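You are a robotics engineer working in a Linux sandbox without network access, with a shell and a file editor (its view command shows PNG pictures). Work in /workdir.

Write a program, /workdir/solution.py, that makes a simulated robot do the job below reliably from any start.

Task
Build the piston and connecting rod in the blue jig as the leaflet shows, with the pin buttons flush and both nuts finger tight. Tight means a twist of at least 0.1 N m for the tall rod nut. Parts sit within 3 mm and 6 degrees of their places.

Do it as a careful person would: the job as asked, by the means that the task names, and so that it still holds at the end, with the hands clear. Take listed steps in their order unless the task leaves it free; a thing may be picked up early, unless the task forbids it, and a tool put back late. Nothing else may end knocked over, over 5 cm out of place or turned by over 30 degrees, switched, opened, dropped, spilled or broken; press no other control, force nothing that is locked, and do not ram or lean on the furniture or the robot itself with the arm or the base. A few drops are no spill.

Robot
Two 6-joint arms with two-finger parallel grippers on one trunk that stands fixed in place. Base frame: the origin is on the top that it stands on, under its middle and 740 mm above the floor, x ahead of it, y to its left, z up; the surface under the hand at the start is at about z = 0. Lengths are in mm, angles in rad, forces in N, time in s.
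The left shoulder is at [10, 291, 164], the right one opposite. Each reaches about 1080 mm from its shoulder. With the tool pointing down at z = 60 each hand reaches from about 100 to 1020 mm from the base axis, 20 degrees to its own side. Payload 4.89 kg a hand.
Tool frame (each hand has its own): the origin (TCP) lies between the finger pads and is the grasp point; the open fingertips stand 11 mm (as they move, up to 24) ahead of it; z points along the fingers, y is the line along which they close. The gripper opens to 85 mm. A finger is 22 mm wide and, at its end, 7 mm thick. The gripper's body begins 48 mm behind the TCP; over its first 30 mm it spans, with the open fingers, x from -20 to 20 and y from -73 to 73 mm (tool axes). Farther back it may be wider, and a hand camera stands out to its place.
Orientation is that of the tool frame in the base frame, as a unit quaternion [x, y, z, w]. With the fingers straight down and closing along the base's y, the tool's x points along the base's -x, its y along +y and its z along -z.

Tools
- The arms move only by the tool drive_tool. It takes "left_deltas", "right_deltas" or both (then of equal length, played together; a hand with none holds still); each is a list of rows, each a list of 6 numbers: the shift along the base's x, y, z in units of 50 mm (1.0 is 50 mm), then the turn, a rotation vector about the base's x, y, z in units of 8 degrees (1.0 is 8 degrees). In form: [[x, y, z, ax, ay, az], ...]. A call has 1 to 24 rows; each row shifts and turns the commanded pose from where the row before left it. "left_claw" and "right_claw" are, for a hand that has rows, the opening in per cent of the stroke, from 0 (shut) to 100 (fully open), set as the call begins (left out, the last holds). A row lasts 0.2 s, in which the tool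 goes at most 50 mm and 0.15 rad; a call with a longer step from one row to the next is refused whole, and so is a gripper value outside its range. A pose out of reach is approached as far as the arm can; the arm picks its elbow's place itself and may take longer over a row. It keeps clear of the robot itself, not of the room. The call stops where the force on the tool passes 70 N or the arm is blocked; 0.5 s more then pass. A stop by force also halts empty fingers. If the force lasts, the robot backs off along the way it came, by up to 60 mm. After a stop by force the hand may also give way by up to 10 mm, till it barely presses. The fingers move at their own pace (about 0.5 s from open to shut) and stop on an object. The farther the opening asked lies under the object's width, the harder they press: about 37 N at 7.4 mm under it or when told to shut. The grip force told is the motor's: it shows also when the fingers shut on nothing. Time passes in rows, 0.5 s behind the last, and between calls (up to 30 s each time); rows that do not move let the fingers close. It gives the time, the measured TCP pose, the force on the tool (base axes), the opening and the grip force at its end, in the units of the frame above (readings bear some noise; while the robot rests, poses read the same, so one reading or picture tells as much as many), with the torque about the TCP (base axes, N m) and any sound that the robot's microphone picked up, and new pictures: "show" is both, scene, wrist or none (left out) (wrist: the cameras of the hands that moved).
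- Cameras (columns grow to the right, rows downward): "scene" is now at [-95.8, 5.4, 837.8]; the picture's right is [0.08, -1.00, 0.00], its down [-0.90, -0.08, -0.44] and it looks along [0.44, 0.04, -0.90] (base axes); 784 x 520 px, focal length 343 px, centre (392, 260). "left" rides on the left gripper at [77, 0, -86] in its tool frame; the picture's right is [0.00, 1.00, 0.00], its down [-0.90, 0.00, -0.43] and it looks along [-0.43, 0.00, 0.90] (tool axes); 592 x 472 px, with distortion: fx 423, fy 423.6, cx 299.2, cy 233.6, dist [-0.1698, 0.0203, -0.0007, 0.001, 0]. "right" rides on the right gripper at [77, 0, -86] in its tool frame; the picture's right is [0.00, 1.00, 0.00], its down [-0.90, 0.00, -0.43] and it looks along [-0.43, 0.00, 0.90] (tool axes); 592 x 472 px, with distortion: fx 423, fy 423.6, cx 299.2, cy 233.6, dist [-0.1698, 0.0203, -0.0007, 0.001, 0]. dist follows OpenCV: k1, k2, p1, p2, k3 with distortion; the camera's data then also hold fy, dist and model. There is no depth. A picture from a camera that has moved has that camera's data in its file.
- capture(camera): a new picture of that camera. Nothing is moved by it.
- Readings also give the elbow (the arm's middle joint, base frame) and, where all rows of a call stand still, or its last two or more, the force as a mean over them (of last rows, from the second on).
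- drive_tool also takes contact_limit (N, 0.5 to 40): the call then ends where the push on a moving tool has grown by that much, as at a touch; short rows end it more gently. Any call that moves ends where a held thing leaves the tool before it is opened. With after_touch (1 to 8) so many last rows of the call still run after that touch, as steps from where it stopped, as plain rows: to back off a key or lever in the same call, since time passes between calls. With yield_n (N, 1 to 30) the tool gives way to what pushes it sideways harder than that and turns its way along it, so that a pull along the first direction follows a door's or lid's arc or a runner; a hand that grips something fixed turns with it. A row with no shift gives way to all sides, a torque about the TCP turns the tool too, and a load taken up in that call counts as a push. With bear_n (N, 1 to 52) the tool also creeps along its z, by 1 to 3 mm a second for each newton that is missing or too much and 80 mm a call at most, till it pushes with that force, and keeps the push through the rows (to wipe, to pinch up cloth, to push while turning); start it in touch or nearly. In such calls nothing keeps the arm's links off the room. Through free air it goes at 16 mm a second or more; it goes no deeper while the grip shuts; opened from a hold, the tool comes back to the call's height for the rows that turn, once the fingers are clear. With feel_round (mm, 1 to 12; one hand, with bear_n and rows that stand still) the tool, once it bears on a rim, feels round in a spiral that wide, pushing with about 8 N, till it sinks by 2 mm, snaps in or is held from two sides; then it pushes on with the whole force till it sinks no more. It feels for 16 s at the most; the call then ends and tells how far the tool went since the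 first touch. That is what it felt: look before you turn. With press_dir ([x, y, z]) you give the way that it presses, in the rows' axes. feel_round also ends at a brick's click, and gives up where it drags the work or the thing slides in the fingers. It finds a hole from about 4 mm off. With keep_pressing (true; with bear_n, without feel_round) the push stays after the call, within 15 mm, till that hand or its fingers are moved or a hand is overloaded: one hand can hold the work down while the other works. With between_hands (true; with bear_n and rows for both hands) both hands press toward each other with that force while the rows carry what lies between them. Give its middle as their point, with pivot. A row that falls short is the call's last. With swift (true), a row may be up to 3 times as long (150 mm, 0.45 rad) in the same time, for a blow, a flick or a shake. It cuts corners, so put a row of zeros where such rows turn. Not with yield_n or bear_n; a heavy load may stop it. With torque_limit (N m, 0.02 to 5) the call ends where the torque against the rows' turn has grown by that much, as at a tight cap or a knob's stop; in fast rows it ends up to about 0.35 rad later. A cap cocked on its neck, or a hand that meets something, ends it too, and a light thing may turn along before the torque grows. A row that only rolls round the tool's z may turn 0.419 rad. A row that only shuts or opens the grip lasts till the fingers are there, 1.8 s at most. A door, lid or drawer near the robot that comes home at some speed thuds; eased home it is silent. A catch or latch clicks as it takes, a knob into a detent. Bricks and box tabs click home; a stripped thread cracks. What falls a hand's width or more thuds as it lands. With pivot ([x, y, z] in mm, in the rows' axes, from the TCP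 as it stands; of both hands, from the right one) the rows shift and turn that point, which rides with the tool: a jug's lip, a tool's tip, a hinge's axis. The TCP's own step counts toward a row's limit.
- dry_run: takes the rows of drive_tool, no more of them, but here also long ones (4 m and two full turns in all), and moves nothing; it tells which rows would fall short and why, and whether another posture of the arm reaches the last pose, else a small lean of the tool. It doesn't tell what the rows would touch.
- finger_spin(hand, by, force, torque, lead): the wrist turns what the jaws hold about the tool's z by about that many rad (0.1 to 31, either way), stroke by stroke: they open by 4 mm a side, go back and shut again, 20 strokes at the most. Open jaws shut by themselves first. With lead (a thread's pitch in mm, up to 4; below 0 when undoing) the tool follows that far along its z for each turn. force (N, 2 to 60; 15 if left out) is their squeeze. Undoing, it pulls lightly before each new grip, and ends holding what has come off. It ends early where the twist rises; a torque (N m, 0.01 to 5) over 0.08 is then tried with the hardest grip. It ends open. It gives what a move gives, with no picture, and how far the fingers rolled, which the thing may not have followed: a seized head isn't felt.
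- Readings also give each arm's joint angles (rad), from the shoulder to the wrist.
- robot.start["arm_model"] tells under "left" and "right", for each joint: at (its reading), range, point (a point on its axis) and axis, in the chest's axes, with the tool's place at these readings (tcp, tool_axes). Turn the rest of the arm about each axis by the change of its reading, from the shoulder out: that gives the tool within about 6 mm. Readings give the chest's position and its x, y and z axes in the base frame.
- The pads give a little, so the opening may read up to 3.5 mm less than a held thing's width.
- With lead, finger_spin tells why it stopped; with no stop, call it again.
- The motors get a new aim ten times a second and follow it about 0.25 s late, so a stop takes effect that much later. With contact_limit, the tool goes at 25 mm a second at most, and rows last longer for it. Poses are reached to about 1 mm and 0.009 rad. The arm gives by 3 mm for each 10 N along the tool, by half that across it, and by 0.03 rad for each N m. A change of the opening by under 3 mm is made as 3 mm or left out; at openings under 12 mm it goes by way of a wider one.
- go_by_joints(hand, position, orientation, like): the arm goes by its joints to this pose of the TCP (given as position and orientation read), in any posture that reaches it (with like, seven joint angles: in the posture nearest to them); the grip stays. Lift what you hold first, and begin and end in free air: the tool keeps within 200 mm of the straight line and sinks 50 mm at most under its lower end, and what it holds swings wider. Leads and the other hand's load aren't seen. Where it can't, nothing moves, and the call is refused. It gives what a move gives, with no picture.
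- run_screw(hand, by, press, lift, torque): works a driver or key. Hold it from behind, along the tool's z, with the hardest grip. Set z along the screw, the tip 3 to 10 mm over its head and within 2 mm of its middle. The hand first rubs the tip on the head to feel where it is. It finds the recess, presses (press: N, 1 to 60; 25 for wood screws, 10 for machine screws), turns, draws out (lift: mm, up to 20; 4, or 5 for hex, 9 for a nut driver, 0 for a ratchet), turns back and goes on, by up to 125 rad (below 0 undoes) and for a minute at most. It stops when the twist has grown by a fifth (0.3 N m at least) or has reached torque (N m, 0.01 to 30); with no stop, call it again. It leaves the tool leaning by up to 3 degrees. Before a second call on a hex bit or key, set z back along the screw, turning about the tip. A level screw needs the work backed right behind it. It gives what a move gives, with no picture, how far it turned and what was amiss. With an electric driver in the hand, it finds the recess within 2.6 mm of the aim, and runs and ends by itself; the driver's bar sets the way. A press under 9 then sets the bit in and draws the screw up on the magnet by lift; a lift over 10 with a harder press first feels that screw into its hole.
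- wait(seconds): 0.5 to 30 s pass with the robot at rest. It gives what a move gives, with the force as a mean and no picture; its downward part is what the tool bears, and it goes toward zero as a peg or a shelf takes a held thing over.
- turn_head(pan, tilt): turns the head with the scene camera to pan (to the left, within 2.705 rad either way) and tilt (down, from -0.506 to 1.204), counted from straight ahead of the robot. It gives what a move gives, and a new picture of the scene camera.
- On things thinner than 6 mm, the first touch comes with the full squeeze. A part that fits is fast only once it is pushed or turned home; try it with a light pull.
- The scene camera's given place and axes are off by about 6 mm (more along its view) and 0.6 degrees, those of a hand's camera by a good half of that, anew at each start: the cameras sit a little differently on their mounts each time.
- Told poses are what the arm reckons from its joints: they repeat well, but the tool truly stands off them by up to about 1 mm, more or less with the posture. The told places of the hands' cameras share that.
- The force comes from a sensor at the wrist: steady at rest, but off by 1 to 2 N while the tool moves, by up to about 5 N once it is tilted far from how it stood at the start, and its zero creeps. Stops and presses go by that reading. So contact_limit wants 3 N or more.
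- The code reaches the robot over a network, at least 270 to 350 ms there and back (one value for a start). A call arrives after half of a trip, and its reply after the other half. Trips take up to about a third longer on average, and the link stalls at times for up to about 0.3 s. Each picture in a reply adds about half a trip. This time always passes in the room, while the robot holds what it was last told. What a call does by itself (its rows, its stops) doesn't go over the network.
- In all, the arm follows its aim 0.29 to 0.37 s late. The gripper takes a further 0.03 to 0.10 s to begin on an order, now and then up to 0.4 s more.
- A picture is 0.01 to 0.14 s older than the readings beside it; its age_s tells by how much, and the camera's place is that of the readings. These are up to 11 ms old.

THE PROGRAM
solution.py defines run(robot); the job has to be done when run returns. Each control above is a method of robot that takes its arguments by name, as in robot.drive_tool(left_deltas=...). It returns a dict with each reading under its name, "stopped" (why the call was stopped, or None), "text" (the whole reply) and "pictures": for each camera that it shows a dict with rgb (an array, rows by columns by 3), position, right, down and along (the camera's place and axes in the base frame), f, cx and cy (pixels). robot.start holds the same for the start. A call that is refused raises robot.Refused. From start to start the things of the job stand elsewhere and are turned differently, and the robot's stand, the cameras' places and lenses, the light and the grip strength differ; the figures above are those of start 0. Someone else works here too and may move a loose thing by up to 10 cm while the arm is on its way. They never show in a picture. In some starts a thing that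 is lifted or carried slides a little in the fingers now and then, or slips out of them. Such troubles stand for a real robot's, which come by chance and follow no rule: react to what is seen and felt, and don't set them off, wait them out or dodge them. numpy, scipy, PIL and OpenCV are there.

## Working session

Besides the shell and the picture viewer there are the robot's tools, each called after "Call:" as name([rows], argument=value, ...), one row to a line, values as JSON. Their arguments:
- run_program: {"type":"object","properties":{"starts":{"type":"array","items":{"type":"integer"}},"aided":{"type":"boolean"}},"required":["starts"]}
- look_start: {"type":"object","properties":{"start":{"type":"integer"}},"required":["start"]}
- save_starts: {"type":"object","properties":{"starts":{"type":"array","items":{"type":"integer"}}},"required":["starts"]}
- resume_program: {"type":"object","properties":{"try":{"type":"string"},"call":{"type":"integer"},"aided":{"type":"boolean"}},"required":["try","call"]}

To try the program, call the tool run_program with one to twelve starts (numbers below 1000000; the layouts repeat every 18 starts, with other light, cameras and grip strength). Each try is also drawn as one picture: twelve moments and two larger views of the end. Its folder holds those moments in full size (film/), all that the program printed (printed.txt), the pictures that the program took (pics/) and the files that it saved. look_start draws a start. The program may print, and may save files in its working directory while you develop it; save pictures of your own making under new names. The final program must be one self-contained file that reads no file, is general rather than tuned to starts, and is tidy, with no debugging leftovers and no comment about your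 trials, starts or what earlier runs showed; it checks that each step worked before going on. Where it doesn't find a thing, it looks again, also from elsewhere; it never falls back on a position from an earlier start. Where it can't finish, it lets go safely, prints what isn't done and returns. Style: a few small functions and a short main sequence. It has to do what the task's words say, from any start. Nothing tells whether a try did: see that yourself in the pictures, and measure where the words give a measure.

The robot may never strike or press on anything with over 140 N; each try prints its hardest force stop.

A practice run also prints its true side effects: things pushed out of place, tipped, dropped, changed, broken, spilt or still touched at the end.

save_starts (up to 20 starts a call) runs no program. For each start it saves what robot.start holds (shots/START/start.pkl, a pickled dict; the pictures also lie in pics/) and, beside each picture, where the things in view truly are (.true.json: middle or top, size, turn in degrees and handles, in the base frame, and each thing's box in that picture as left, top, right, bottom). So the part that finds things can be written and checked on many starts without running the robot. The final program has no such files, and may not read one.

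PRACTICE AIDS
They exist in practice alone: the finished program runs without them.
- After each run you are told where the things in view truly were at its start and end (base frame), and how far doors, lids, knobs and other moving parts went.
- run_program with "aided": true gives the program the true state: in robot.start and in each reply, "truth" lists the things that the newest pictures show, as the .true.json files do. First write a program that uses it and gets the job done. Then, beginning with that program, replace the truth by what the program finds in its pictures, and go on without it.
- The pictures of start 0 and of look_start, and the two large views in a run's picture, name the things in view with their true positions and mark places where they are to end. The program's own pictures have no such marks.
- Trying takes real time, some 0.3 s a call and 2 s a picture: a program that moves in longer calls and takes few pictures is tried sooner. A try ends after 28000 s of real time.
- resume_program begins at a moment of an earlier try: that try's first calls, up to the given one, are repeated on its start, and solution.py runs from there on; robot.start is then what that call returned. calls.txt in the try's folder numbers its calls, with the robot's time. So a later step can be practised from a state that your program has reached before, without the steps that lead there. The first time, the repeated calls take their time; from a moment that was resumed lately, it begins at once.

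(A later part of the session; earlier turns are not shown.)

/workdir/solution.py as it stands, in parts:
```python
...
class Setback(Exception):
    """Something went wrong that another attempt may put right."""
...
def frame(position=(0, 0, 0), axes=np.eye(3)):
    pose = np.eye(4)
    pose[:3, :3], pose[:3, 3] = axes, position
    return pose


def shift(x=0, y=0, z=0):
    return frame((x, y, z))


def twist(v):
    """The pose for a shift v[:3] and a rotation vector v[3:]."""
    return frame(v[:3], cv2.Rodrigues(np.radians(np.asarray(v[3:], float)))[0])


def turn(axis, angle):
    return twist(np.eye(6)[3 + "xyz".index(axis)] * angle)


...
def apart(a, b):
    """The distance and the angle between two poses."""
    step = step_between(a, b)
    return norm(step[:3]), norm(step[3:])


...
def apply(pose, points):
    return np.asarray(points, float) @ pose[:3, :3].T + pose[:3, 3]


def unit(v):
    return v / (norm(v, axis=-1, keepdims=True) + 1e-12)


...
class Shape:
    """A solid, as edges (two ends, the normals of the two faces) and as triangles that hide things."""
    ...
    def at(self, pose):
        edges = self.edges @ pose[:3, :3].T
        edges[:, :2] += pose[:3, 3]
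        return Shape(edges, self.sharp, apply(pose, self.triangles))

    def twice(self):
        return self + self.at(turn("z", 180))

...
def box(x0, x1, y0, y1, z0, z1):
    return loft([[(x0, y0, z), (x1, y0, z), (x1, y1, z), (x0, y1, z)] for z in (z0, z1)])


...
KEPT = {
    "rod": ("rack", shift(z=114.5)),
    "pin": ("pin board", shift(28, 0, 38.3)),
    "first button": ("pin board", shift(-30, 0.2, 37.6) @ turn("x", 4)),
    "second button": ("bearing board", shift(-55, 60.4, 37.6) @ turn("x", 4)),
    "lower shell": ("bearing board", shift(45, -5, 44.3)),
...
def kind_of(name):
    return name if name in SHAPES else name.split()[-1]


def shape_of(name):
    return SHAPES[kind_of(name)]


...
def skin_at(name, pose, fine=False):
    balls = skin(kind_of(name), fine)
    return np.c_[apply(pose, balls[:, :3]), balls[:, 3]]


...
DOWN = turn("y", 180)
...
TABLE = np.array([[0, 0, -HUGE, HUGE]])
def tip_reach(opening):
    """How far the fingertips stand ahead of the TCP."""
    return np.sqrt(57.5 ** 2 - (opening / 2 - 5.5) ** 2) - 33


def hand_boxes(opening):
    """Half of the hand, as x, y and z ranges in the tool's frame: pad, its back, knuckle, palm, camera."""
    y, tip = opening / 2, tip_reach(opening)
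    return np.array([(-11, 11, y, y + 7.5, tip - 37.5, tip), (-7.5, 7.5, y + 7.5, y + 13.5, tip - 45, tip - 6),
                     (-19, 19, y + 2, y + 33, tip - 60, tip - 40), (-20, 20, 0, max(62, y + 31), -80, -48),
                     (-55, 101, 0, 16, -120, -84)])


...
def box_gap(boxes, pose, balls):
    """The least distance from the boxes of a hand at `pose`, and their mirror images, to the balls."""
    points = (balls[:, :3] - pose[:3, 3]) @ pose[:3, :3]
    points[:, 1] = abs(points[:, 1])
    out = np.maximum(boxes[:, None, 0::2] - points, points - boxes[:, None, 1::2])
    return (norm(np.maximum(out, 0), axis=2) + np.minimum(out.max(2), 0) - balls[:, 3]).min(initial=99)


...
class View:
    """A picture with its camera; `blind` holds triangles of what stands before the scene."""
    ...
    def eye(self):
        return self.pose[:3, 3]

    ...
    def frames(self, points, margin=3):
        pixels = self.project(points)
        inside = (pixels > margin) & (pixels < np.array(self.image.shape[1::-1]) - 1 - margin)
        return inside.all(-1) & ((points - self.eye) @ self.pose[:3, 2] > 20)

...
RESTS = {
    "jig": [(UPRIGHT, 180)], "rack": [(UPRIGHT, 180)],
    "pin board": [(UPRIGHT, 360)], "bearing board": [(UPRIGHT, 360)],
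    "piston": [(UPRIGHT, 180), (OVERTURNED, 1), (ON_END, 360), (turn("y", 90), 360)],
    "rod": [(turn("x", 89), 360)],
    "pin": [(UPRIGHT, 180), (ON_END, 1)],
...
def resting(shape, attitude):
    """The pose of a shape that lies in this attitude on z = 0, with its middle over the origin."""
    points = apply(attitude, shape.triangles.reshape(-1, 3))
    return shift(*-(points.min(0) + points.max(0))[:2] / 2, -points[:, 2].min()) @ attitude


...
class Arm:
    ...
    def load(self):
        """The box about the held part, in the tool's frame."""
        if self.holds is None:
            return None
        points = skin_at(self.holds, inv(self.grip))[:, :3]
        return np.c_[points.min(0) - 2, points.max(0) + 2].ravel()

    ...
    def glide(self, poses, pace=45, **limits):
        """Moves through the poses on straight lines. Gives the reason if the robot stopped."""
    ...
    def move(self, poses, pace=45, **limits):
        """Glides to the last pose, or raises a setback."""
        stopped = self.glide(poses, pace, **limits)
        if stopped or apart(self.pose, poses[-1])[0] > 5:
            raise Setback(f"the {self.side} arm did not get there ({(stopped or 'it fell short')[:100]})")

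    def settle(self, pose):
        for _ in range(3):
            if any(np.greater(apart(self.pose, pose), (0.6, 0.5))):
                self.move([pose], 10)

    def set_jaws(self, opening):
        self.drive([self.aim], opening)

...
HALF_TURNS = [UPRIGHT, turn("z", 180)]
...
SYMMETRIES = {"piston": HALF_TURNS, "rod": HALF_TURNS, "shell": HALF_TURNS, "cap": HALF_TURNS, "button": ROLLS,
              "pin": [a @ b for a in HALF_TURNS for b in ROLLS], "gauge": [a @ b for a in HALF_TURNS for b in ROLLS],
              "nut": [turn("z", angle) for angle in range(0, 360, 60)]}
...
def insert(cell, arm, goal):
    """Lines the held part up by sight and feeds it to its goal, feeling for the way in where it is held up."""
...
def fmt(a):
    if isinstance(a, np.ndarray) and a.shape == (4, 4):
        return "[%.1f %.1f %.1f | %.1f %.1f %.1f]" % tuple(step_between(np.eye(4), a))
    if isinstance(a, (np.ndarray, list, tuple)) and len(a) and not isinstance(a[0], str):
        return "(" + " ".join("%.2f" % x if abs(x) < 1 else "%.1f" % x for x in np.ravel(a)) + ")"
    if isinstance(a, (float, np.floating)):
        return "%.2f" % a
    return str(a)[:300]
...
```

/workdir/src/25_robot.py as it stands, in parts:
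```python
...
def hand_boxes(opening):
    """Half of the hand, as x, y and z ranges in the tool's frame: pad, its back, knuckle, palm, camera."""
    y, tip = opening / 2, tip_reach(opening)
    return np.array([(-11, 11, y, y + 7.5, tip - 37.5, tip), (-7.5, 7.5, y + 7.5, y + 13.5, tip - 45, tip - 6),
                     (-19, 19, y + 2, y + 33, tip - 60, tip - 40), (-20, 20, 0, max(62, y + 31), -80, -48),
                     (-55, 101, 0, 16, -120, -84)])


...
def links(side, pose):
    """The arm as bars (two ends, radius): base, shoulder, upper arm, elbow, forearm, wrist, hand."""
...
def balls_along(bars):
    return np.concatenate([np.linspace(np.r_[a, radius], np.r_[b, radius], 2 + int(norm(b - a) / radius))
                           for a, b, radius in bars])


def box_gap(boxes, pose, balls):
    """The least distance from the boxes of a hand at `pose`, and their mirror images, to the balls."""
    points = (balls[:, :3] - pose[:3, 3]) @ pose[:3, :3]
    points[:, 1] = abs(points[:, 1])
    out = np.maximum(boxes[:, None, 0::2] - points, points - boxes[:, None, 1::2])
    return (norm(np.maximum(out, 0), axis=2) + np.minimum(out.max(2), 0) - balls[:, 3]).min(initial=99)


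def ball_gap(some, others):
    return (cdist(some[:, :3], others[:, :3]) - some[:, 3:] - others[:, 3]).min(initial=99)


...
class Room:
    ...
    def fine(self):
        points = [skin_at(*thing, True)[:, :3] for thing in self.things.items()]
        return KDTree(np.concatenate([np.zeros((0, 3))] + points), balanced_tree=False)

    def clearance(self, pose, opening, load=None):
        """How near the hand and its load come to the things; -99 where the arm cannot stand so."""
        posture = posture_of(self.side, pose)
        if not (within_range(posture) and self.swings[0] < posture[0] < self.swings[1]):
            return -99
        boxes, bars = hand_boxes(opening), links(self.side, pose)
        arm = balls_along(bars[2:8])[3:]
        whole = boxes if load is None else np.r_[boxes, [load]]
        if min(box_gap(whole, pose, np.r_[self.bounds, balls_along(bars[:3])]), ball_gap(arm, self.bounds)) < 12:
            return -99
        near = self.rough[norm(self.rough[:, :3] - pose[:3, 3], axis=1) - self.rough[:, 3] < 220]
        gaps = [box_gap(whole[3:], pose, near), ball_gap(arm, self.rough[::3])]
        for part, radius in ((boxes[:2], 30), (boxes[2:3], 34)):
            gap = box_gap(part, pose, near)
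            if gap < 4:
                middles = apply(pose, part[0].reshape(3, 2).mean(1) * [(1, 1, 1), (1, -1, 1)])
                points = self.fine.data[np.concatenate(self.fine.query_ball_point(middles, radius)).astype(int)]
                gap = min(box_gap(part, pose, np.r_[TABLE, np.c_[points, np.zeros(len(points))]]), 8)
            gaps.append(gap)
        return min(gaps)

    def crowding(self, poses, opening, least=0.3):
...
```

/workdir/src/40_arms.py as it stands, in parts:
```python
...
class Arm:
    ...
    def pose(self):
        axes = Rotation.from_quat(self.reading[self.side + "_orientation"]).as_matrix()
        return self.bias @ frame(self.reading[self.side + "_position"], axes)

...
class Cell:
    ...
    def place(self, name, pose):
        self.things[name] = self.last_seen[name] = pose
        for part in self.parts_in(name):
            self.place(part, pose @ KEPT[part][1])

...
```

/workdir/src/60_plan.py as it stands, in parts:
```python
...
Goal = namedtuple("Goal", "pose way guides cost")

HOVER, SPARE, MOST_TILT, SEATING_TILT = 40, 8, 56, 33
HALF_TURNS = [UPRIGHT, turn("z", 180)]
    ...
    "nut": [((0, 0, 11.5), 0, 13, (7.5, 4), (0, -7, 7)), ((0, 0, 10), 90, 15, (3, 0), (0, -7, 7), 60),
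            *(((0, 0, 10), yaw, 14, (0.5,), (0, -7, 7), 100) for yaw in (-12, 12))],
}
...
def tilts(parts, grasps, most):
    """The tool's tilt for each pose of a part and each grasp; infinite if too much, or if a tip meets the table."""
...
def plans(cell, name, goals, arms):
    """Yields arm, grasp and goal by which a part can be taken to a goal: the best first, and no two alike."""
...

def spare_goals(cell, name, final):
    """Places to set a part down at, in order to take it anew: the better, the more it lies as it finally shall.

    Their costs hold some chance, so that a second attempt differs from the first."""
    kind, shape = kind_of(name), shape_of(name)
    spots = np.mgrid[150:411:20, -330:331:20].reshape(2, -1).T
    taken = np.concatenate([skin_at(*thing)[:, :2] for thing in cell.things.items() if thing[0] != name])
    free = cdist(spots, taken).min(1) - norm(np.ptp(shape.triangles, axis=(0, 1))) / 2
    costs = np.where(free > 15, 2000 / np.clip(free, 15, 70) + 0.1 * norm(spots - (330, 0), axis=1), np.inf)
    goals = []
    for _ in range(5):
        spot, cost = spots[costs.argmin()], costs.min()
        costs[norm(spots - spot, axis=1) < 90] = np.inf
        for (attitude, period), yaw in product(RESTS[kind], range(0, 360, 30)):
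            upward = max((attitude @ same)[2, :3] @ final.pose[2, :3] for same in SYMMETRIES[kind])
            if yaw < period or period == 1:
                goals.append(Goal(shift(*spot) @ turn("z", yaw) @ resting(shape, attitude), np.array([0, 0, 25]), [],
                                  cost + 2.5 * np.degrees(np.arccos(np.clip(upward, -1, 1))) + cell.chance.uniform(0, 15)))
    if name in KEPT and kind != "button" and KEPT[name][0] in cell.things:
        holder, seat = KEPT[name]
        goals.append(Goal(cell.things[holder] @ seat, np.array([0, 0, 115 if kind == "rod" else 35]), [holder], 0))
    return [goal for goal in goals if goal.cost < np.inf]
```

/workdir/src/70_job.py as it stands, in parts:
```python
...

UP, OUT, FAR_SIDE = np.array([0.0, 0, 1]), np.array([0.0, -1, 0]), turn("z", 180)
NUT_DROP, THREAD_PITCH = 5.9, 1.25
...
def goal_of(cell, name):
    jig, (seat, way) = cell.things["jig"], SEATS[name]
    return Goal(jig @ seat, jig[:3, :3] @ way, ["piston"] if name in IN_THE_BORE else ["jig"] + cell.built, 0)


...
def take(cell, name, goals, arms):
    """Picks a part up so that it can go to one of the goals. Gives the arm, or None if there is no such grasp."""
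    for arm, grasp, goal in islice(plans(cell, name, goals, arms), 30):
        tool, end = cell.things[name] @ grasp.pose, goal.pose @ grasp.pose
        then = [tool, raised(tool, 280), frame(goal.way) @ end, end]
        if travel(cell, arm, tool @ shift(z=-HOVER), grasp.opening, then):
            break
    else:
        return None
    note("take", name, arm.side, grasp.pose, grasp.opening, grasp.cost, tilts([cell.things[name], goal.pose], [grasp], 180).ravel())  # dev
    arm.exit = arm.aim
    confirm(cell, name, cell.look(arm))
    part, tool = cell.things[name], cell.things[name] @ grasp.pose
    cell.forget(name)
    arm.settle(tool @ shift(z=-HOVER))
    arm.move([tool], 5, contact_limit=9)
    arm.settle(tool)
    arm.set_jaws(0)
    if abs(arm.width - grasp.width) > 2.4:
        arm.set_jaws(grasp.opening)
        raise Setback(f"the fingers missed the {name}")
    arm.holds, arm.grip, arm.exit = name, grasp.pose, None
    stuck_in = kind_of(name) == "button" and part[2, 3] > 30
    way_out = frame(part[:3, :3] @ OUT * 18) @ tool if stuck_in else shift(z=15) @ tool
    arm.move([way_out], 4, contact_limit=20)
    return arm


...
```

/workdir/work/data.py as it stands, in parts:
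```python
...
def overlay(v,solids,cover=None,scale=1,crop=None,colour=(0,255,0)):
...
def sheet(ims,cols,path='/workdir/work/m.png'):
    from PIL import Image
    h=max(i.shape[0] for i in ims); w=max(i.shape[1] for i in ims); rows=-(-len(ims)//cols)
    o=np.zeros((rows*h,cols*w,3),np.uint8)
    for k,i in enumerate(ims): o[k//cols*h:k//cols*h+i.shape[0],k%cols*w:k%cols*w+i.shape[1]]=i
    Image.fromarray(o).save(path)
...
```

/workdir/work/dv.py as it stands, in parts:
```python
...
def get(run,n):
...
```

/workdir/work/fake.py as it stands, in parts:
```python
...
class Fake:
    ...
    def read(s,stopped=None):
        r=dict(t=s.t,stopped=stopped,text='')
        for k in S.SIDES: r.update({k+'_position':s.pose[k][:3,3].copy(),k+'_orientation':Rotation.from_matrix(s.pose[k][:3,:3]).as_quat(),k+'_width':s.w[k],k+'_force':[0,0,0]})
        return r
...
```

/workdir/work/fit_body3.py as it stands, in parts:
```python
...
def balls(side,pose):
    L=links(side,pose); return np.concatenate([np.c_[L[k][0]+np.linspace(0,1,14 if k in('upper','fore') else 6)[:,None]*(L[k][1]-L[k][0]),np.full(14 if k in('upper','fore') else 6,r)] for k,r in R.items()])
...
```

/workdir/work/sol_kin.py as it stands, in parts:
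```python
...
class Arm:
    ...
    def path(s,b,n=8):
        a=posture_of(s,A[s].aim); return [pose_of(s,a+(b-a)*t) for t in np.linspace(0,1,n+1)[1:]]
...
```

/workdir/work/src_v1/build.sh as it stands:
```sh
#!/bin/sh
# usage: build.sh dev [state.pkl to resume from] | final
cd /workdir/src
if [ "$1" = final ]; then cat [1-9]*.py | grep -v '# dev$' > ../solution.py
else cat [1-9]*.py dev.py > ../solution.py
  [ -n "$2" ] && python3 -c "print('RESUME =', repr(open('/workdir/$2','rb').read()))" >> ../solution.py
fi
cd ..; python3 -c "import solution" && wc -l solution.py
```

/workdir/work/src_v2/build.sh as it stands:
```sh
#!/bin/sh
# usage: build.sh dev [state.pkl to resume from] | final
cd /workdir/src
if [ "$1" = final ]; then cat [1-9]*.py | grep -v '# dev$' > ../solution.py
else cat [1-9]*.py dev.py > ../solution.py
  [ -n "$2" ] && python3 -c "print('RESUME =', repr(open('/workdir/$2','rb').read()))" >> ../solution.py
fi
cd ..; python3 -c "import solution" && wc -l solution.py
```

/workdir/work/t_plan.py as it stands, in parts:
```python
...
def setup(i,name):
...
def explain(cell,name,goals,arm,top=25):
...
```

```bash
cd /workdir/work; export OMP_NUM_THREADS=1 OPENBLAS_NUM_THREADS=1; cat > t_l1.py <<'E'
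import sys; sys.path.insert(0,'/workdir/work')
from t_plan import *
from solution import *
cell=setup(1,'second nut'); part=cell.things['second nut']
obs={n:skin_at(n,p,True) for n,p in list(cell.things.items())+[('stand',np.eye(4))] if n in('jig','stand','rod','cap','piston','first nut')}
obs={n:b[norm(b[:,:2]-(95,-12),axis=1)<170][::3] for n,b in obs.items()}; obs['table']=TABLE
res=[]
for yaw in (-12,12,-6,6,0,18,-18):
  for swing in (82,86,90,94,98,102,106,-82,-86,-90,-94,-98,-102,-106):
    for off in (-7,-3,0,3,7):
      for flip in HALF_TURNS:
        tool=part@frame((0,0,10))@turn('z',yaw+60)@DOWN@turn('y',swing)@shift(off,0,0.5-tip_reach(14))@flip
        for same in SYMMETRIES['nut']:
            tool=part@same@frame((0,0,10))@turn('z',yaw)@DOWN@turn('y',swing)@shift(off,0,0.5-tip_reach(14))@flip
            if tool[2,2]>-0.8 or tool[1,2]>0 or tool[0,0]<0: continue
            g={(n,k):box_gap(hand_boxes(21)[k:k+1],tool,b) for n,b in obs.items() for k in range(5)}
            w=sorted(g.items(),key=lambda x:x[1])[:3]; res.append((min(v for k,v in g.items() if k[0]!='table'),yaw,swing,off,fmt(tool),[(k,round(v,1)) for k,v in w]))
for r in sorted(res,key=lambda r:-r[0])[:12]: print(r)
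E
python3 t_l1.py
```

```text
(np.float64(2.9043392851331493), 6, -106, -3, '[95.1 2.1 26.9 | 143.7 -17.3 -12.5]', [(('table', 0), np.float64(-4.2)), (('table', 1), np.float64(-2.5)), (('stand', 3), np.float64(2.9))])
(np.float64(2.9043392851331125), 6, 106, 3, '[95.1 2.1 26.9 | 143.7 -17.3 -12.5]', [(('table', 0), np.float64(-4.2)), (('table', 1), np.float64(-2.5)), (('stand', 3), np.float64(2.9))])
(np.float64(2.6610123476574117), -12, 106, 3, '[93.9 -4.5 30.2 | 161.8 -13.8 -12.6]', [(('table', 0), np.float64(0.4)), (('jig', 3), np.float64(2.7)), (('jig', 4), np.float64(3.1))])
(np.float64(2.6610123476573975), -12, -106, -3, '[93.9 -4.5 30.2 | 161.8 -13.8 -12.6]', [(('table', 0), np.float64(0.4)), (('jig', 3), np.float64(2.7)), (('jig', 4), np.float64(3.1))])
(np.float64(2.3977110741794685), -6, -106, -3, '[94.3 -2.2 29.3 | 155.7 -15.1 -12.6]', [(('table', 0), np.float64(-1.2)), (('table', 1), np.float64(2.2)), (('stand', 3), np.float64(2.4))])
(np.float64(2.397711074179458), -6, 106, 3, '[94.3 -2.2 29.3 | 155.7 -15.1 -12.6]', [(('table', 0), np.float64(-1.2)), (('table', 1), np.float64(2.2)), (('stand', 3), np.float64(2.4))])
(np.float64(1.801775333166199), 0, -106, -3, '[94.7 0.0 28.2 | 149.7 -16.3 -12.6]', [(('table', 0), np.float64(-2.8)), (('table', 1), np.float64(-0.2)), (('stand', 3), np.float64(1.8))])
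(np.float64(1.8017753331661672), 0, 106, 3, '[94.7 0.0 28.2 | 149.7 -16.3 -12.6]', [(('table', 0), np.float64(-2.8)), (('table', 1), np.float64(-0.2)), (('stand', 3), np.float64(1.8))])
(np.float64(1.3330568159049), -12, -102, 0, '[95.2 -4.7 30.0 | 161.8 -13.0 -7.0]', [(('table', 0), np.float64(0.8)), (('stand', 3), np.float64(1.3)), (('jig', 0), np.float64(3.5))])
(np.float64(1.3330568159048823), -12, 102, 0, '[95.2 -4.7 30.0 | 161.8 -13.0 -7.0]', [(('table', 0), np.float64(0.8)), (('stand', 3), np.float64(1.3)), (('jig', 0), np.float64(3.5))])
(np.float64(0.8355155243631387), 0, 106, 0, '[97.6 -0.7 27.9 | 149.7 -16.3 -12.6]', [(('table', 0), np.float64(-3.1)), (('table', 1), np.float64(-0.5)), (('jig', 3), np.float64(0.8))])
(np.float64(0.8355155243631174), 0, -106, 0, '[97.6 -0.7 27.9 | 149.7 -16.3 -12.6]', [(('table', 0), np.float64(-3.1)), (('table', 1), np.float64(-0.5)), (('jig', 3), np.float64(0.8))])
```

```bash
cd /workdir; cat > work/t_grip.py <<'E'
import sys; sys.path.insert(0,'/workdir/work')
from dv import *
from solution import *
import glob
best=[]
for run in ('017_start0','017_start10','017_start4','019_start12','019_start15','019_start1'):
    for f in sorted(glob.glob(f'/workdir/runs/{run}/views/*.pkl')):
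        d=pickle.load(open(f,'rb')); n=int(f[-7:-4]); v=View.__new__(View); v.__dict__.update(d['meta']); v.image=np.zeros((472,592,3))
        o=d['poses']['left' if d['side']=='right' else 'right']; p=apply(o,(0,0,-55))
        if v.frames(p,30): best.append((round(norm(v.eye-p)),run,n,np.round(apply(inv(o),v.eye))))
for b in sorted(best,key=lambda b:b[0])[:12]: print(b)
E
python3 work/t_grip.py; ls runs/01[012]*/pics | head -80 | tr '\n' ' '
```

```text
(243, '017_start10', 58, array([-242.,   -1.,  -77.]))
(316, '017_start10', 56, array([-204.,    0., -296.]))
runs/010_start0/pics: 173_right.json 173_right.png 180_left.json 180_left.png 183_left.json 183_left.png 186_left.json 186_left.png 188_left.json 188_left.png 191_left.json 191_left.png 197_left.json 197_left.png 200_left.json 200_left.png 205_right.json 205_right.png 219_left.json 219_left.png 220_right.json 220_right.png  runs/011_start0/pics: 221_right.json 221_right.png 228_right.json 228_right.png 235_right.json 235_right.png 237_right.json 237_right.png 247_right.json 247_right.png 250_right.json 250_right.png 252_right.json 252_right.png 258_right.json 258_right.png 263_right.json 263_right.png 272_right.json 272_right.png 275_right.json 275_right.png 278_right.json 278_right.png 284_right.json 284_right.png 286_right.json 286_right.png 295_right.json 295_right.png 298_right.json 298_right.png 300_right.json 300_right.png 306_right.json 306_right.png 310_right.json 310_right.png 319_right.json 319_right.png 322_right.json 322_right.png 324_right.json 324_right.png 331_right.json 331_right.png 335_right.json 335_right.png 342_right.json 342_right.png 345_right.json 345_right.png 348_right.json 348_right.png 351_right.json 
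```

```bash
cd /workdir; cat > work/t_grip2.py <<'E'
import sys; sys.path.insert(0,'/workdir/work')
from dv import *
from solution import *
import glob,json
ims=[]
def hand(w): return sum((box(*b) for b in hand_boxes(w)),Shape()).twice()
for n in (58,56):
    v,d=get('017_start10',n); o=d['poses']['left' if d['side']=='right' else 'right']
    v.image=np.clip(v.raw.astype(np.float32)**0.6*12,0,255)
    ims.append(overlay(v,[sum((box(*b) for b in hand_boxes(0)[:4]),Shape()).twice().at(o)],None,2.5,(apply(o,(0,0,-40)),140)))
# the scene camera's view of the hands at the start, from the side
for i in (0,3,5,12,9,16):
    st=pickle.load(open(f'shots/{i}/start.pkl','rb')); v=View(st['pictures']['scene'])
    o=frame(st['right_position'],Rotation.from_quat(st['right_orientation']).as_matrix())
    if v.frames(apply(o,(0,0,-50)),20) and len(ims)<4:
        v.image=np.clip(st['pictures']['scene']['rgb'].astype(np.float32)**0.6*12,0,255)
        ims.append(overlay(v,[],None,5,(apply(o,(0,0,-40)),70)))
sheet(ims,2)
E
python3 work/t_grip2.py
```

```text
(no output)
```

View /workdir/work/m.png

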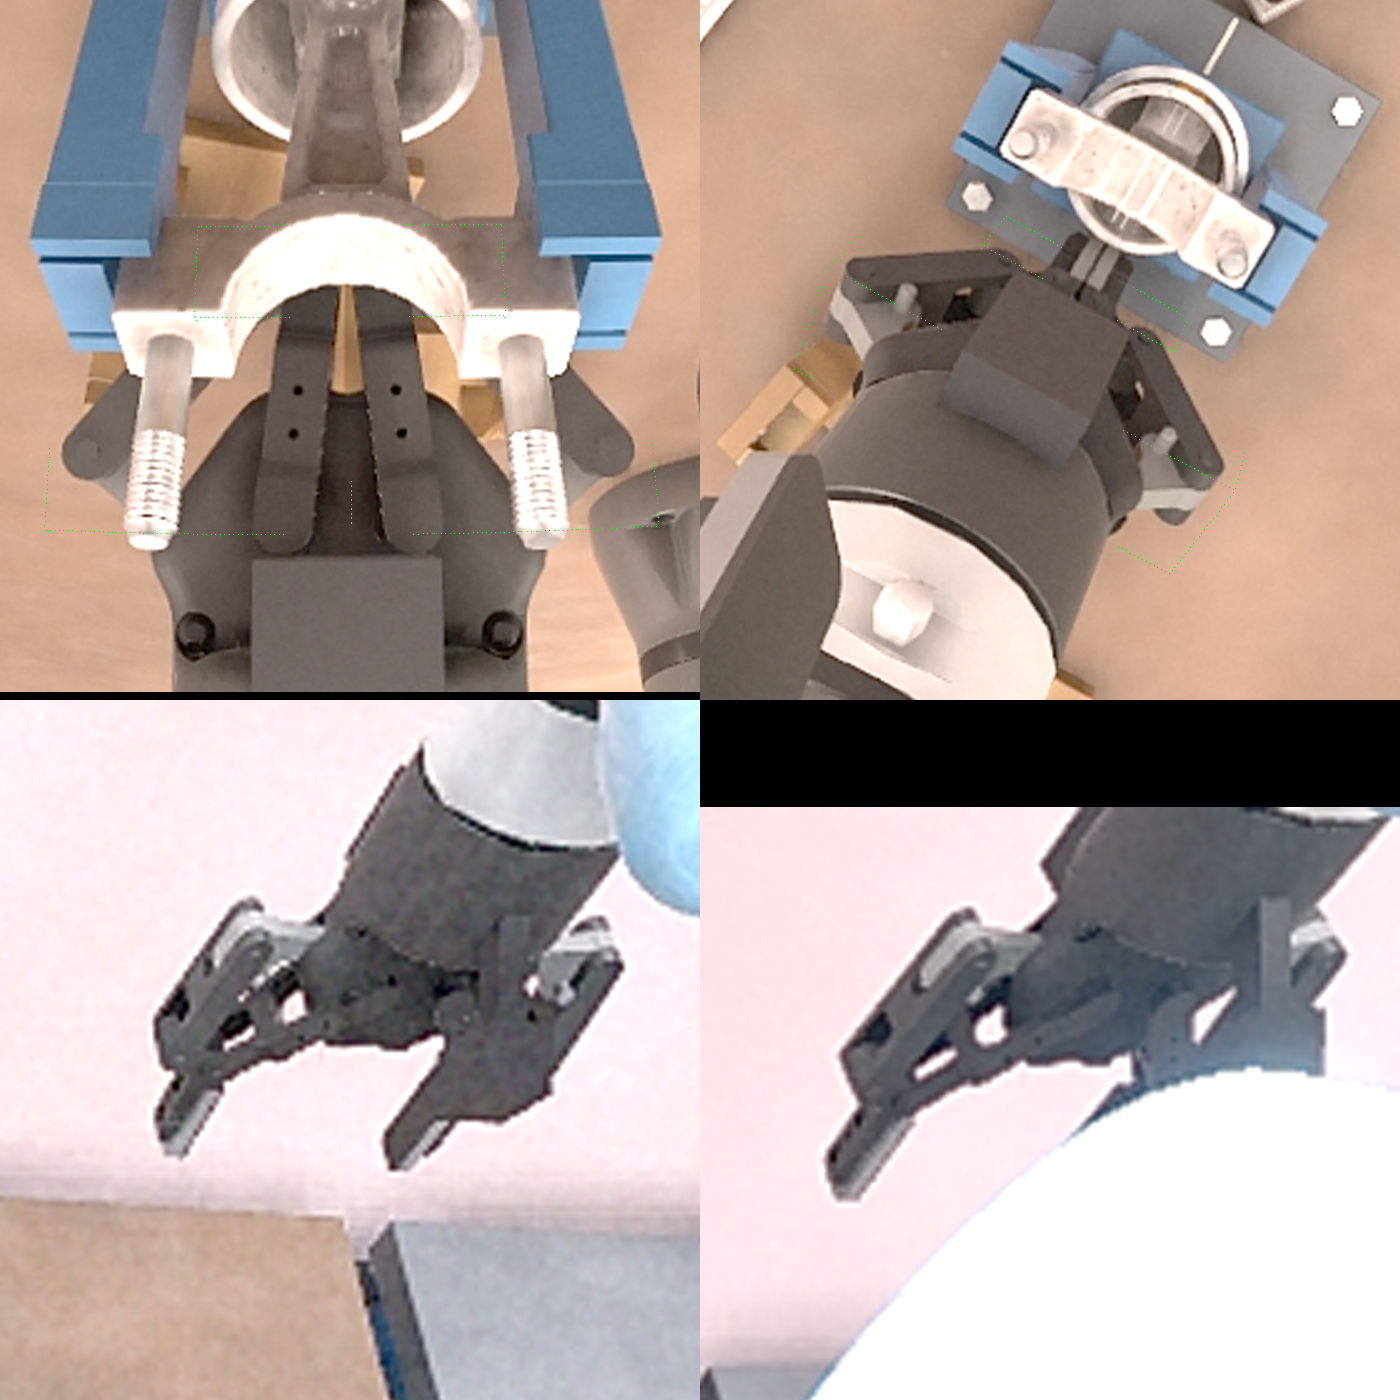

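```bash
cd /workdir; cat > work/sub.py <<'E'
def sub(path, a, b, n=1):
    path='/workdir/src/'+path if not path.startswith(('/','work')) else path
    s=open(path).read(); assert s.count(a)>=1, (path,a); assert n==0 or s.count(a)==n,(path,a,s.count(a)); open(path,'w').write(s.replace(a,b))
E
python3 - <<'E'
import sys; sys.path.insert(0,'/workdir/work'); from sub import sub
sub('25_robot.py','''pad, its back, knuckle, palm, camera."""''','''pad, its back, knuckle, palm, links, camera."""''')
sub('25_robot.py','''(-20, 20, 0, max(62, y + 31), -80, -48),
                     (-55, 101, 0, 16, -120, -84)])''','''(-20, 20, 0, 41, -80, -48),
                     (-15, 15, 41, max(62, y + 31), -78, -48), (-55, 101, 0, 16, -120, -84)])''')
sub('25_robot.py','''def box_gap(boxes, pose, balls):
    """The least distance from the boxes of a hand at `pose`, and their mirror images, to the balls."""''','''def box_gaps(boxes, pose, balls):
    """The least distance from each box of a hand at `pose`, or from its mirror image, to the balls."""''')
sub('25_robot.py','- balls[:, 3]).min(initial=99)','- balls[:, 3]).min(1, initial=99)')
sub('25_robot.py','''        boxes, bars = hand_boxes(opening), links(self.side, pose)
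        arm = balls_along(bars[2:8])[3:]
        whole = boxes if load is None else np.r_[boxes, [load]]
        if min(box_gap(whole, pose, np.r_[self.bounds, balls_along(bars[:3])]), ball_gap(arm, self.bounds)) < 12:
            return -99
        near = self.rough[norm(self.rough[:, :3] - pose[:3, 3], axis=1) - self.rough[:, 3] < 220]
        gaps = [box_gap(whole[3:], pose, near), ball_gap(arm, self.rough[::3])]
        for part, radius in ((boxes[:2], 30), (boxes[2:3], 34)):
            gap = box_gap(part, pose, near)
            if gap < 4:
                middles = apply(pose, part[0].reshape(3, 2).mean(1) * [(1, 1, 1), (1, -1, 1)])
                points = self.fine.data[np.concatenate(self.fine.query_ball_point(middles, radius)).astype(int)]
                gap = min(box_gap(part, pose, np.r_[TABLE, np.c_[points, np.zeros(len(points))]]), 8)
            gaps.append(gap)
        return min(gaps)
''','''        boxes = hand_boxes(opening) if load is None else np.r_[hand_boxes(opening), [load]]
        bars = links(self.side, pose)
        arm = balls_along(bars[2:8])[3:]
        if min(*box_gaps(boxes, pose, np.r_[self.bounds, balls_along(bars[:3])]), ball_gap(arm, self.bounds)) < 12:
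            return -99
        near = self.rough[norm(self.rough[:, :3] - pose[:3, 3], axis=1) - self.rough[:, 3] < 220]
        gaps = np.r_[box_gaps(boxes, pose, near), ball_gap(arm, self.rough[::3])]
        for index in np.flatnonzero(gaps[:-1] < 4) if gaps.min() > -9 else ():
            gaps[index] = min(self.fine_gap(boxes[index], pose), 8)
        return gaps.min()

    def fine_gap(self, box, pose):
        middles = apply(pose, box.reshape(3, 2).mean(1) * [(1, 1, 1), (1, -1, 1)])
        near = self.fine.query_ball_point(middles, norm(box[1::2] - box[::2]) / 2 + 6)
        points = self.fine.data[np.concatenate(near).astype(int)]
        return box_gaps(box[None], pose, np.r_[TABLE, np.c_[points, np.zeros(len(points))]])[0]
''')
sub('60_plan.py','(0.5,), (0, -7, 7), 100)','(0.5,), (0, -3, 3, -7, 7), 100)')
E
grep -n "box_gap(" src/*; src/build.sh dev; cd work; export OMP_NUM_THREADS=1 OPENBLAS_NUM_THREADS=1;  python3 t_plan.py 1 "second nut" 0 6 spare; python3 t_plan.py 12 "second nut" 1 3 spare; python3 t_plan.py 15 "second nut" 1 3 spare;  python3 t_plan.py 5 cap 1 3 spare
```

```text
1835 solution.py
[102.5 -12.8 8.6 | 71.9 -79.9 -69.4]
plan None 3.224493980407715
272
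c103 tot 420 w 14 28 tilt 19 [93.5 -4.4 30.2 | 161.8 -13.6 -11.2] src -0.2 dst 0.4 [np.float64(2.6), np.float64(0.9), np.float64(4.9)]
c113 tot 430 w 14 21 tilt 19 [93.5 -4.4 30.2 | 161.8 -13.6 -11.2] src -0.2 dst 0.4 [np.float64(2.6), np.float64(0.9), np.float64(6.5)]
c107 tot 424 w 14 28 tilt 19 [89.6 -3.7 30.7 | 161.8 -13.6 -11.2] src -1.5 dst 0.9 [np.float64(-1.0), np.float64(-0.3), np.float64(8.0)]
c117 tot 434 w 14 21 tilt 19 [89.6 -3.7 30.7 | 161.8 -13.6 -11.2] src -1.5 dst 0.9 [np.float64(-1.0), np.float64(-0.1), np.float64(6.2)]
c100 tot 417 w 14 28 tilt 19 [96.4 -5.0 29.9 | 161.8 -13.6 -11.2] src -1.7 dst 0.1 [np.float64(-0.1), np.float64(-2.1), np.float64(6.5)]
c110 tot 427 w 14 21 tilt 19 [96.4 -5.0 29.9 | 161.8 -13.6 -11.2] src -1.7 dst 0.1 [np.float64(-0.1), np.float64(-2.1), np.float64(6.3)]
[146.5 -63.7 8.6 | 76.2 -73.5 -63.9]
plan ('right', '[0.0 24.5 17.0 | 69.3 -69.3 69.3]', (15, 29, 76), '[370.0 -37.5 8.6 | 0.0 135.8 118.1]', np.float64(280.2871648125035)) 7.875826120376587
272
c76 tot 407 w 15 29 tilt 23 [133.5 -64.2 32.5 | -2.7 157.0 0.6] src 5.4 dst 5.7 [np.float64(4.0), np.float64(4.0), np.float64(28.7)]
c76 tot 377 w 15 29 tilt 8 [126.3 -64.4 30.5 | -3.0 172.0 0.2] src 3.1 dst 4.7 [np.float64(5.1), np.float64(14.2), np.float64(30.5)]
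c86 tot 387 w 15 22 tilt 8 [126.3 -64.4 30.5 | -3.0 172.0 0.2] src 3.1 dst 4.7 [np.float64(5.1), np.float64(14.2), np.float64(30.3)]
[192.5 21.7 8.6 | 77.7 -71.2 -61.9]
plan ('left', '[0.0 24.5 10.0 | 69.3 69.3 -69.3]', (15, 29, 69), '[416.5 -133.8 8.6 | 56.6 -98.0 -85.2]', np.float64(290.4198282680814)) 16.701760292053223
272
c76 tot 384 w 15 29 tilt 8 [186.1 21.1 32.4 | -179.0 -7.8 -12.5] src 6.2 dst 6.7 [np.float64(7.7), np.float64(16.6), np.float64(19.4)]
c69 tot 377 w 15 29 tilt 8 [179.2 20.5 31.5 | -179.0 -7.8 -12.5] src 5.7 dst 5.7 [np.float64(7.7), np.float64(16.6), np.float64(25.8)]
c76 tot 414 w 15 29 tilt 23 [179.5 20.5 32.5 | -175.2 -7.7 -35.7] src 5.3 dst 5.7 [np.float64(5.9), np.float64(12.3), np.float64(34.4)]
[358.1 -380.1 10.1 | 40.9 101.6 101.6]
plan ('right', '[0.0 18.4 25.1 | 90.0 -0.0 -0.0]', (19.3, 33.3, 20), '[312.6 110.0 9.8 | 69.3 69.3 69.3]', np.float64(268.45111328521205)) 6.145769357681274
172
c20 tot 291 w 19.3 33.3 tilt 0 [375.4 -362.0 28.5 | 67.1 167.0 -0.0] src 4.1 dst 3.8 [np.float64(5.1), np.float64(21.9), np.float64(52.6)]
c20 tot 291 w 19.3 33.3 tilt 0 [375.4 -362.0 28.5 | 167.0 -67.1 0.0] src 4.1 dst 3.8 [np.float64(5.1), np.float64(21.9), np.float64(52.6)]
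c30 tot 301 w 19.3 26.3 tilt 0 [375.4 -362.0 28.5 | 67.1 167.0 -0.0] src 2.7 dst 3.8 [np.float64(2.7), np.float64(20.6), np.float64(52.6)]
```

```bash
cd /workdir; python3 - <<'E'
import sys; sys.path.insert(0,'/workdir/work'); from sub import sub
sub('60_plan.py','(0.5,), (0, -3, 3, -7, 7), 100)','(-0.3,), (0, -3, 3, -7, 7), 100)')
E
src/build.sh dev; cd work; export OMP_NUM_THREADS=1 OPENBLAS_NUM_THREADS=1;  python3 t_plan.py 1 "second nut" 0 2 spare; cat > t_seq.py <<'E'
import sys; a=sys.argv[1:]; sys.path.insert(0,'/workdir/work')
from t_plan import *
cell=setup(int(a[0]),a[1]); name=a[1]; goal=S.goal_of(cell,name)
for k in range(5):
    t=time.time(); p=next(S.plans(cell,name,[goal],cell.arms),None); done=p is not None
    p=p or next(S.plans(cell,name,S.spare_goals(cell,name,goal),cell.arms),None)
    if not p: print('none'); break
    print(p[0].side,p[1][1:],S.tilts([cell.things[name],p[2].pose],[p[1]],180).ravel().round(),S.fmt(p[2].pose),round(p[2].cost),round(time.time()-t))
    if done: break
    cell.place(name,p[2].pose)
    if len(a)>2 and k==0: explain(cell,name,[g for g in S.spare_goals(cell,name,goal) if g.cost<150],cell.arms[0],8)
E
python3 t_seq.py 5 cap x; python3 t_seq.py 1 "second nut";  python3 t_seq.py 12 "second nut"
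```

```text
1835 solution.py
[102.5 -12.8 8.6 | 71.9 -79.9 -69.4]
plan None 3.005125045776367
280
c103 tot 420 w 14 28 tilt 19 [93.6 -4.2 31.0 | 161.8 -13.6 -11.2] src 0.1 dst 1.2 [np.float64(2.6), np.float64(0.9), np.float64(5.1)]
c113 tot 430 w 14 21 tilt 19 [93.6 -4.2 31.0 | 161.8 -13.6 -11.2] src 0.1 dst 1.2 [np.float64(2.6), np.float64(0.9), np.float64(4.2)]
right (19.3, 33.3, 20) [0. 0.] [312.6 110.0 9.8 | 69.3 69.3 69.3] 268 5
8
c12 tot 151 w 73.4 85 tilt 45 [331.3 110.0 18.5 | -0.0 -135.0 0.0] src -7.9 dst 0.1 [np.float64(-12.5), np.float64(-19.7), np.float64(18.8)]
c22 tot 161 w 73.4 80.4 tilt 45 [331.3 110.0 18.5 | -0.0 -135.0 0.0] src -7.9 dst 0.1 [np.float64(-12.5), np.float64(-19.7), np.float64(18.8)]
c24 tot 163 w 73.4 85 tilt 45 [332.5 110.0 21.3 | -0.0 -135.0 0.0] src -7.9 dst 1.3 [np.float64(-12.0), np.float64(-19.2), np.float64(19.6)]
c34 tot 173 w 73.4 80.4 tilt 45 [332.5 110.0 21.3 | -0.0 -135.0 0.0] src -7.9 dst 1.3 [np.float64(-12.0), np.float64(-19.2), np.float64(19.6)]
c12 tot 151 w 73.4 85 tilt 45 [331.3 110.0 18.5 | 166.3 -0.0 -68.9] src -17.5 dst 0.1 [np.float64(-17.2), np.float64(-19.8), np.float64(-9.5)]
c22 tot 161 w 73.4 80.4 tilt 45 [331.3 110.0 18.5 | 166.3 -0.0 -68.9] src -17.5 dst 0.1 [np.float64(-17.2), np.float64(-19.8), np.float64(-9.5)]
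c24 tot 163 w 73.4 85 tilt 45 [332.5 110.0 21.3 | 166.3 -0.0 -68.9] src -17.5 dst 1.3 [np.float64(-17.2), np.float64(-19.8), np.float64(-3.9)]
c34 tot 173 w 73.4 80.4 tilt 45 [332.5 110.0 21.3 | 166.3 -0.0 -68.9] src -17.5 dst 1.3 [np.float64(-17.2), np.float64(-19.8), np.float64(-3.9)]
left (73.4, 85, 0) [0. 0.] [321.3 94.9 9.8 | 29.6 110.4 110.4] 267 16
left (73.4, 85, 24) [45. 45.] [330.0 110.0 0.0 | 0.0 0.0 -60.0] 42 2
left (73.4, 85, 0) [0. 0.] [173.3 -20.5 151.0 | -0.0 -0.0 -0.0] 0 3
none
right (15, 29, 76) [8. 8.] [370.0 -37.5 8.6 | 0.0 135.8 118.1] 280 10
right (15, 29, 69) [7. 7.] [370.0 -37.5 8.6 | 0.0 135.8 118.1] 280 42
right (15, 29, 69) [7. 7.] [370.0 -37.5 8.6 | 0.0 135.8 118.1] 287 51
right (15, 29, 69) [8. 8.] [363.5 -33.8 8.6 | 56.6 98.0 85.2] 282 63
right (15, 29, 69) [8. 8.] [363.5 -33.8 8.6 | 56.6 98.0 85.2] 283 26
```

```bash
cd /workdir; python3 - <<'E'
import sys; sys.path.insert(0,'/workdir/work'); from sub import sub
sub('60_plan.py','''            *(((0, 0, 10), yaw, 14''','''            ((0, 0, 11.5), 90, 15, (0,), (-3.5, 3.5), 70), *(((0, 0, 10), yaw, 14''')
s=open('/workdir/src/60_plan.py').read()
i=s.index('def spare_goals')
s=s[:i]+'''def spare_goals(cell, name, final):
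    """Places to set a part down at, in order to take it anew: the better, the more it lies as it finally shall.

    Their costs hold some chance, so that a second attempt differs from the first."""
    def tightness(points, radius):
        free = cdist(points, taken[:, :points.shape[1]]).min(1) - radius
        return 2000 / np.clip(free, 0.1, 70)

    kind, shape = kind_of(name), shape_of(name)
    taken = np.concatenate([skin_at(*thing) for thing in cell.things.items() if thing[0] != name])
    spots = np.mgrid[150:411:20, -330:331:20].reshape(2, -1).T
    costs = tightness(spots, norm(np.ptp(shape.triangles, axis=(0, 1))) / 2) + 0.1 * norm(spots - (330, 0), axis=1)
    goals = []
    while costs.min() < 200 and len(goals) < 150:
        spot, cost = spots[costs.argmin()], costs.min()
        costs[norm(spots - spot, axis=1) < 90] = np.inf
        for (attitude, _), yaw in product(RESTS[kind], range(0, 360, 30)):
            pose = shift(*spot) @ turn("z", yaw) @ resting(shape, attitude)
            top = max(((pose @ same)[:3, :3] @ final.pose[2, :3] for same in SYMMETRIES[kind]), key=lambda v: v[2])
            next_hand = pose[:3, 3] + 130 * unit(top + UP)
            goals.append(Goal(pose, 25 * UP, [], cost + 2.5 * np.degrees(np.arccos(np.clip(top[2], -1, 1)))
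                              + min(tightness(next_hand[None], 40)[0], 100) + cell.chance.uniform(0, 15)))
    if name in KEPT and kind != "button" and KEPT[name][0] in cell.things:
        holder, seat = KEPT[name]
        goals.append(Goal(cell.things[holder] @ seat, (115 if kind == "rod" else 35) * UP, [holder], 30))
    return goals
'''
s=s.replace('HOVER, SPARE, MOST_TILT','UP = np.array([0.0, 0, 1])\nHOVER, SPARE, MOST_TILT',1)
open('/workdir/src/60_plan.py','w').write(s)
sub('70_job.py','UP, OUT, FAR_SIDE = np.array([0.0, 0, 1]), np.array([0.0, -1, 0]), turn("z", 180)','OUT, FAR_SIDE = np.array([0.0, -1, 0]), turn("z", 180)')
sub('70_job.py','''    arm.move([tool], 5, contact_limit=9)
    arm.settle(tool)
    arm.set_jaws(0)
''','''    if not arm.glide([tool], 5, contact_limit=9):
        arm.settle(tool)
    if apart(arm.pose, tool)[0] > 2.5:
        raise Setback(f"the fingers are held up on their way to the {name}")
    arm.set_jaws(0)
''')
E
src/build.sh dev; cd work; export OMP_NUM_THREADS=1 OPENBLAS_NUM_THREADS=1; (python3 t_seq.py 5 cap; python3 t_seq.py 14 cap) > a.txt &  python3 t_seq.py 12 "second nut"; wait; cat a.txt; cat > t_l1.py <<'E'
import sys; sys.path.insert(0,'/workdir/work')
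from t_plan import *
from solution import *
cell=setup(1,'second nut'); part=cell.things['second nut']
obs={n:skin_at(n,p,True) for n,p in list(cell.things.items())+[('stand',np.eye(4))] if n in('jig','stand','rod','cap','piston','second nut')}
obs['table']=TABLE
tool=twist([93.6,-4.2,31.0,161.8,-13.6,-11.2])
for w in (14,21,28):
  for dz in (0,15,40):
    g={(n,k):x for n,b in obs.items() for k,x in enumerate(box_gaps(hand_boxes(w),tool@shift(z=-dz),b))}
    print(w,dz,[(k,float(round(v,1))) for k,v in sorted(g.items(),key=lambda x:x[1])[:5]])
E
python3 t_l1.py
```

```text
1842 solution.py
right (15, 29, 76) [8. 8.] [370.0 -22.5 8.6 | 98.0 0.0 0.0] 320 5
right (15, 29, 73.5) [53. 45.] [370.0 -30.0 0.0 | 0.0 0.0 -30.0] 71 1
right (13, 27, 17.5) [0. 0.] [251.2 -68.7 178.3 | -0.0 -0.0 -30.0] 0 8
right (19.3, 33.3, 20) [0. 0.] [321.3 94.9 9.8 | 29.6 110.4 110.4] 304 4
left (73.4, 85, 24) [45. 45.] [330.0 110.0 0.0 | -0.0 -0.0 -150.0] 73 1
left (73.4, 85, 0) [0. 0.] [173.3 -20.5 151.0 | -0.0 0.0 180.0] 0 3
left (19.3, 33.3, 20) [1. 0.] [418.7 -74.9 9.8 | 87.8 -23.5 -23.5] 314 4
right (73.4, 85, 24) [45. 45.] [410.0 -90.0 0.0 | 0.0 0.0 -30.0] 82 1
right (73.4, 85, 0) [0. 0.] [270.9 29.4 151.0 | 0.0 0.0 -0.0] 0 3
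14 0 [(('second nut', 0), -0.5), (('stand', 3), 2.0), (('table', 0), 2.2), (('jig', 5), 3.3), (('jig', 3), 4.2)]
14 15 [(('jig', 3), 2.6), (('stand', 2), 3.2), (('jig', 5), 3.3), (('stand', 3), 4.4), (('second nut', 0), 6.6)]
14 40 [(('jig', 3), 1.0), (('stand', 2), 4.2), (('jig', 2), 5.8), (('jig', 4), 6.6), (('jig', 5), 9.6)]
21 0 [(('table', 0), 1.3), (('stand', 3), 2.0), (('second nut', 0), 2.3), (('jig', 5), 3.3), (('jig', 3), 4.2)]
21 15 [(('jig', 3), 2.6), (('stand', 2), 2.9), (('jig', 5), 3.3), (('stand', 3), 4.4), (('jig', 0), 7.5)]
21 40 [(('jig', 3), 1.0), (('stand', 2), 3.9), (('jig', 2), 5.8), (('jig', 4), 6.6), (('jig', 5), 9.6)]
28 0 [(('table', 0), 0.6), (('stand', 3), 2.0), (('jig', 5), 3.3), (('jig', 3), 4.2), (('table', 1), 4.9)]
28 15 [(('jig', 3), 2.6), (('stand', 2), 2.9), (('jig', 5), 3.3), (('stand', 3), 4.4), (('jig', 0), 6.7)]
28 40 [(('jig', 3), 1.0), (('stand', 2), 3.7), (('jig', 2), 5.8), (('jig', 4), 6.6), (('jig', 5), 9.6)]
```

```bash
cd /workdir; python3 - <<'E'
import sys; sys.path.insert(0,'/workdir/work'); from sub import sub
sub('60_plan.py','''            ((0, 0, 11.5), 90, 15, (0,), (-3.5, 3.5), 70), *(((0, 0, 10), yaw, 14, (-0.3,), (0, -3, 3, -7, 7), 100) for yaw in (-12, 12))],''',
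'''            ((0, 0, 11.5), 90, 15, (0,), (-3.5, 3.5), 70),
            *(((0, 0, 10), yaw, 14, (0,), (0, -3, 3), 150, lean) for yaw in (-12, 12) for lean in (-6, 6))],''')
sub('25_robot.py','ball_gap(arm, self.rough[::3])]','ball_gap(arm, self.rough[::3]) + 3]')
E
src/build.sh dev; cd work; export OMP_NUM_THREADS=1 OPENBLAS_NUM_THREADS=1;  python3 t_plan.py 1 "second nut" 0 5 spare;  python3 t_seq.py 1 "second nut"
```

```text
1843 solution.py
[102.5 -12.8 8.6 | 71.9 -79.9 -69.4]
plan None 3.8132100105285645
312
c163 tot 519 w 14 21 tilt 20 [93.6 -3.9 30.6 | 161.1 -5.2 -12.6] src 0.5 dst 0.4 [np.float64(-1.0), np.float64(-1.6), np.float64(4.7)]
c153 tot 509 w 14 28 tilt 20 [93.6 -3.9 30.6 | 161.1 -5.2 -12.6] src -0.2 dst 0.4 [np.float64(-1.0), np.float64(-1.6), np.float64(4.9)]
c153 tot 503 w 14 28 tilt 17 [93.5 -4.6 30.8 | 162.1 -22.1 -9.8] src -1.4 dst 1.5 [np.float64(-1.1), np.float64(-0.9), np.float64(8.0)]
c163 tot 513 w 14 21 tilt 17 [93.5 -4.6 30.8 | 162.1 -22.1 -9.8] src -1.4 dst 1.5 [np.float64(-0.7), np.float64(-0.4), np.float64(8.0)]
c150 tot 500 w 14 28 tilt 17 [96.4 -5.4 30.6 | 162.1 -22.1 -9.8] src -1.5 dst 1.2 [np.float64(-1.8), np.float64(1.4), np.float64(5.6)]
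none
```

```bash
cd /workdir/work; export OMP_NUM_THREADS=1 OPENBLAS_NUM_THREADS=1; cat > t_l1.py <<'E'
import sys; sys.path.insert(0,'/workdir/work')
from t_plan import *
from solution import *
from scipy.optimize import minimize
cell=setup(1,'second nut'); part=cell.things['second nut']
obs={n:skin_at(n,p,True) for n,p in list(cell.things.items())+[('stand',np.eye(4))] if n in('jig','stand','rod','cap')}
obs={n:b[norm(b[:,:2]-(95,-12),axis=1)<130][::2] for n,b in obs.items()}
allb=np.concatenate(list(obs.values()))
def tool(p): 
    yaw,lean,swing,off=p
    return part@turn('z',240)@frame((0,0,10))@turn('z',yaw)@turn('x',lean)@DOWN@turn('y',swing)@shift(off,0,-tip_reach(14))@FL
def gap(p): return min(box_gaps(hand_boxes(21),tool(p)@shift(z=-d),allb).min() for d in (0,20,40))
for FL in HALF_TURNS:
  for y0 in range(-120,240,60):
    for s in (-98,98):
      for dy in (-12,12):
        t=tool((y0+dy,0,s,0))
        if t[2,2]<-0.9 and t[1,2]<0 and t[0,0]>0:
            best=[]
            for lean in (-4,-2,0,2,4):
                for sw in range(-8,9,2):
                    for off in (-6,-3,0,3,6):
                        p=(y0+dy,lean,s+sw,off); best.append((round(gap(p),1),p,round(box_gaps(hand_boxes(21),tool(p),TABLE).min(),1)))
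            for b in sorted(best,key=lambda b:-b[0])[:8]: print(b,fmt(tool(b[1])))
            sys.exit()
E
python3 t_l1.py
```

```text
(np.float64(2.7), (48, -2, -102, 0), np.float64(1.0)) [95.3 -4.4 30.4 | 161.7 -10.1 -7.4]
(np.float64(2.4), (48, -4, -102, 0), np.float64(0.9)) [95.3 -4.3 30.4 | 161.5 -7.3 -7.9]
(np.float64(2.2), (48, -2, -104, -3), np.float64(1.0)) [93.2 -4.1 30.7 | 161.6 -10.6 -10.3]
(np.float64(2.0), (48, -4, -100, 3), np.float64(1.1)) [97.4 -4.4 30.3 | 161.5 -6.9 -5.1]
(np.float64(1.7), (48, -4, -98, 3), np.float64(1.5)) [96.6 -4.3 30.4 | 161.5 -6.4 -2.3]
(np.float64(1.5), (48, -4, -100, 0), np.float64(1.2)) [94.4 -4.2 30.4 | 161.5 -6.9 -5.1]
(np.float64(1.5), (48, -2, -100, 3), np.float64(1.3)) [97.4 -4.7 30.4 | 161.7 -9.7 -4.6]
(np.float64(1.4), (48, 0, -102, 0), np.float64(1.3)) [95.2 -4.6 30.5 | 161.8 -13.0 -7.0]
```

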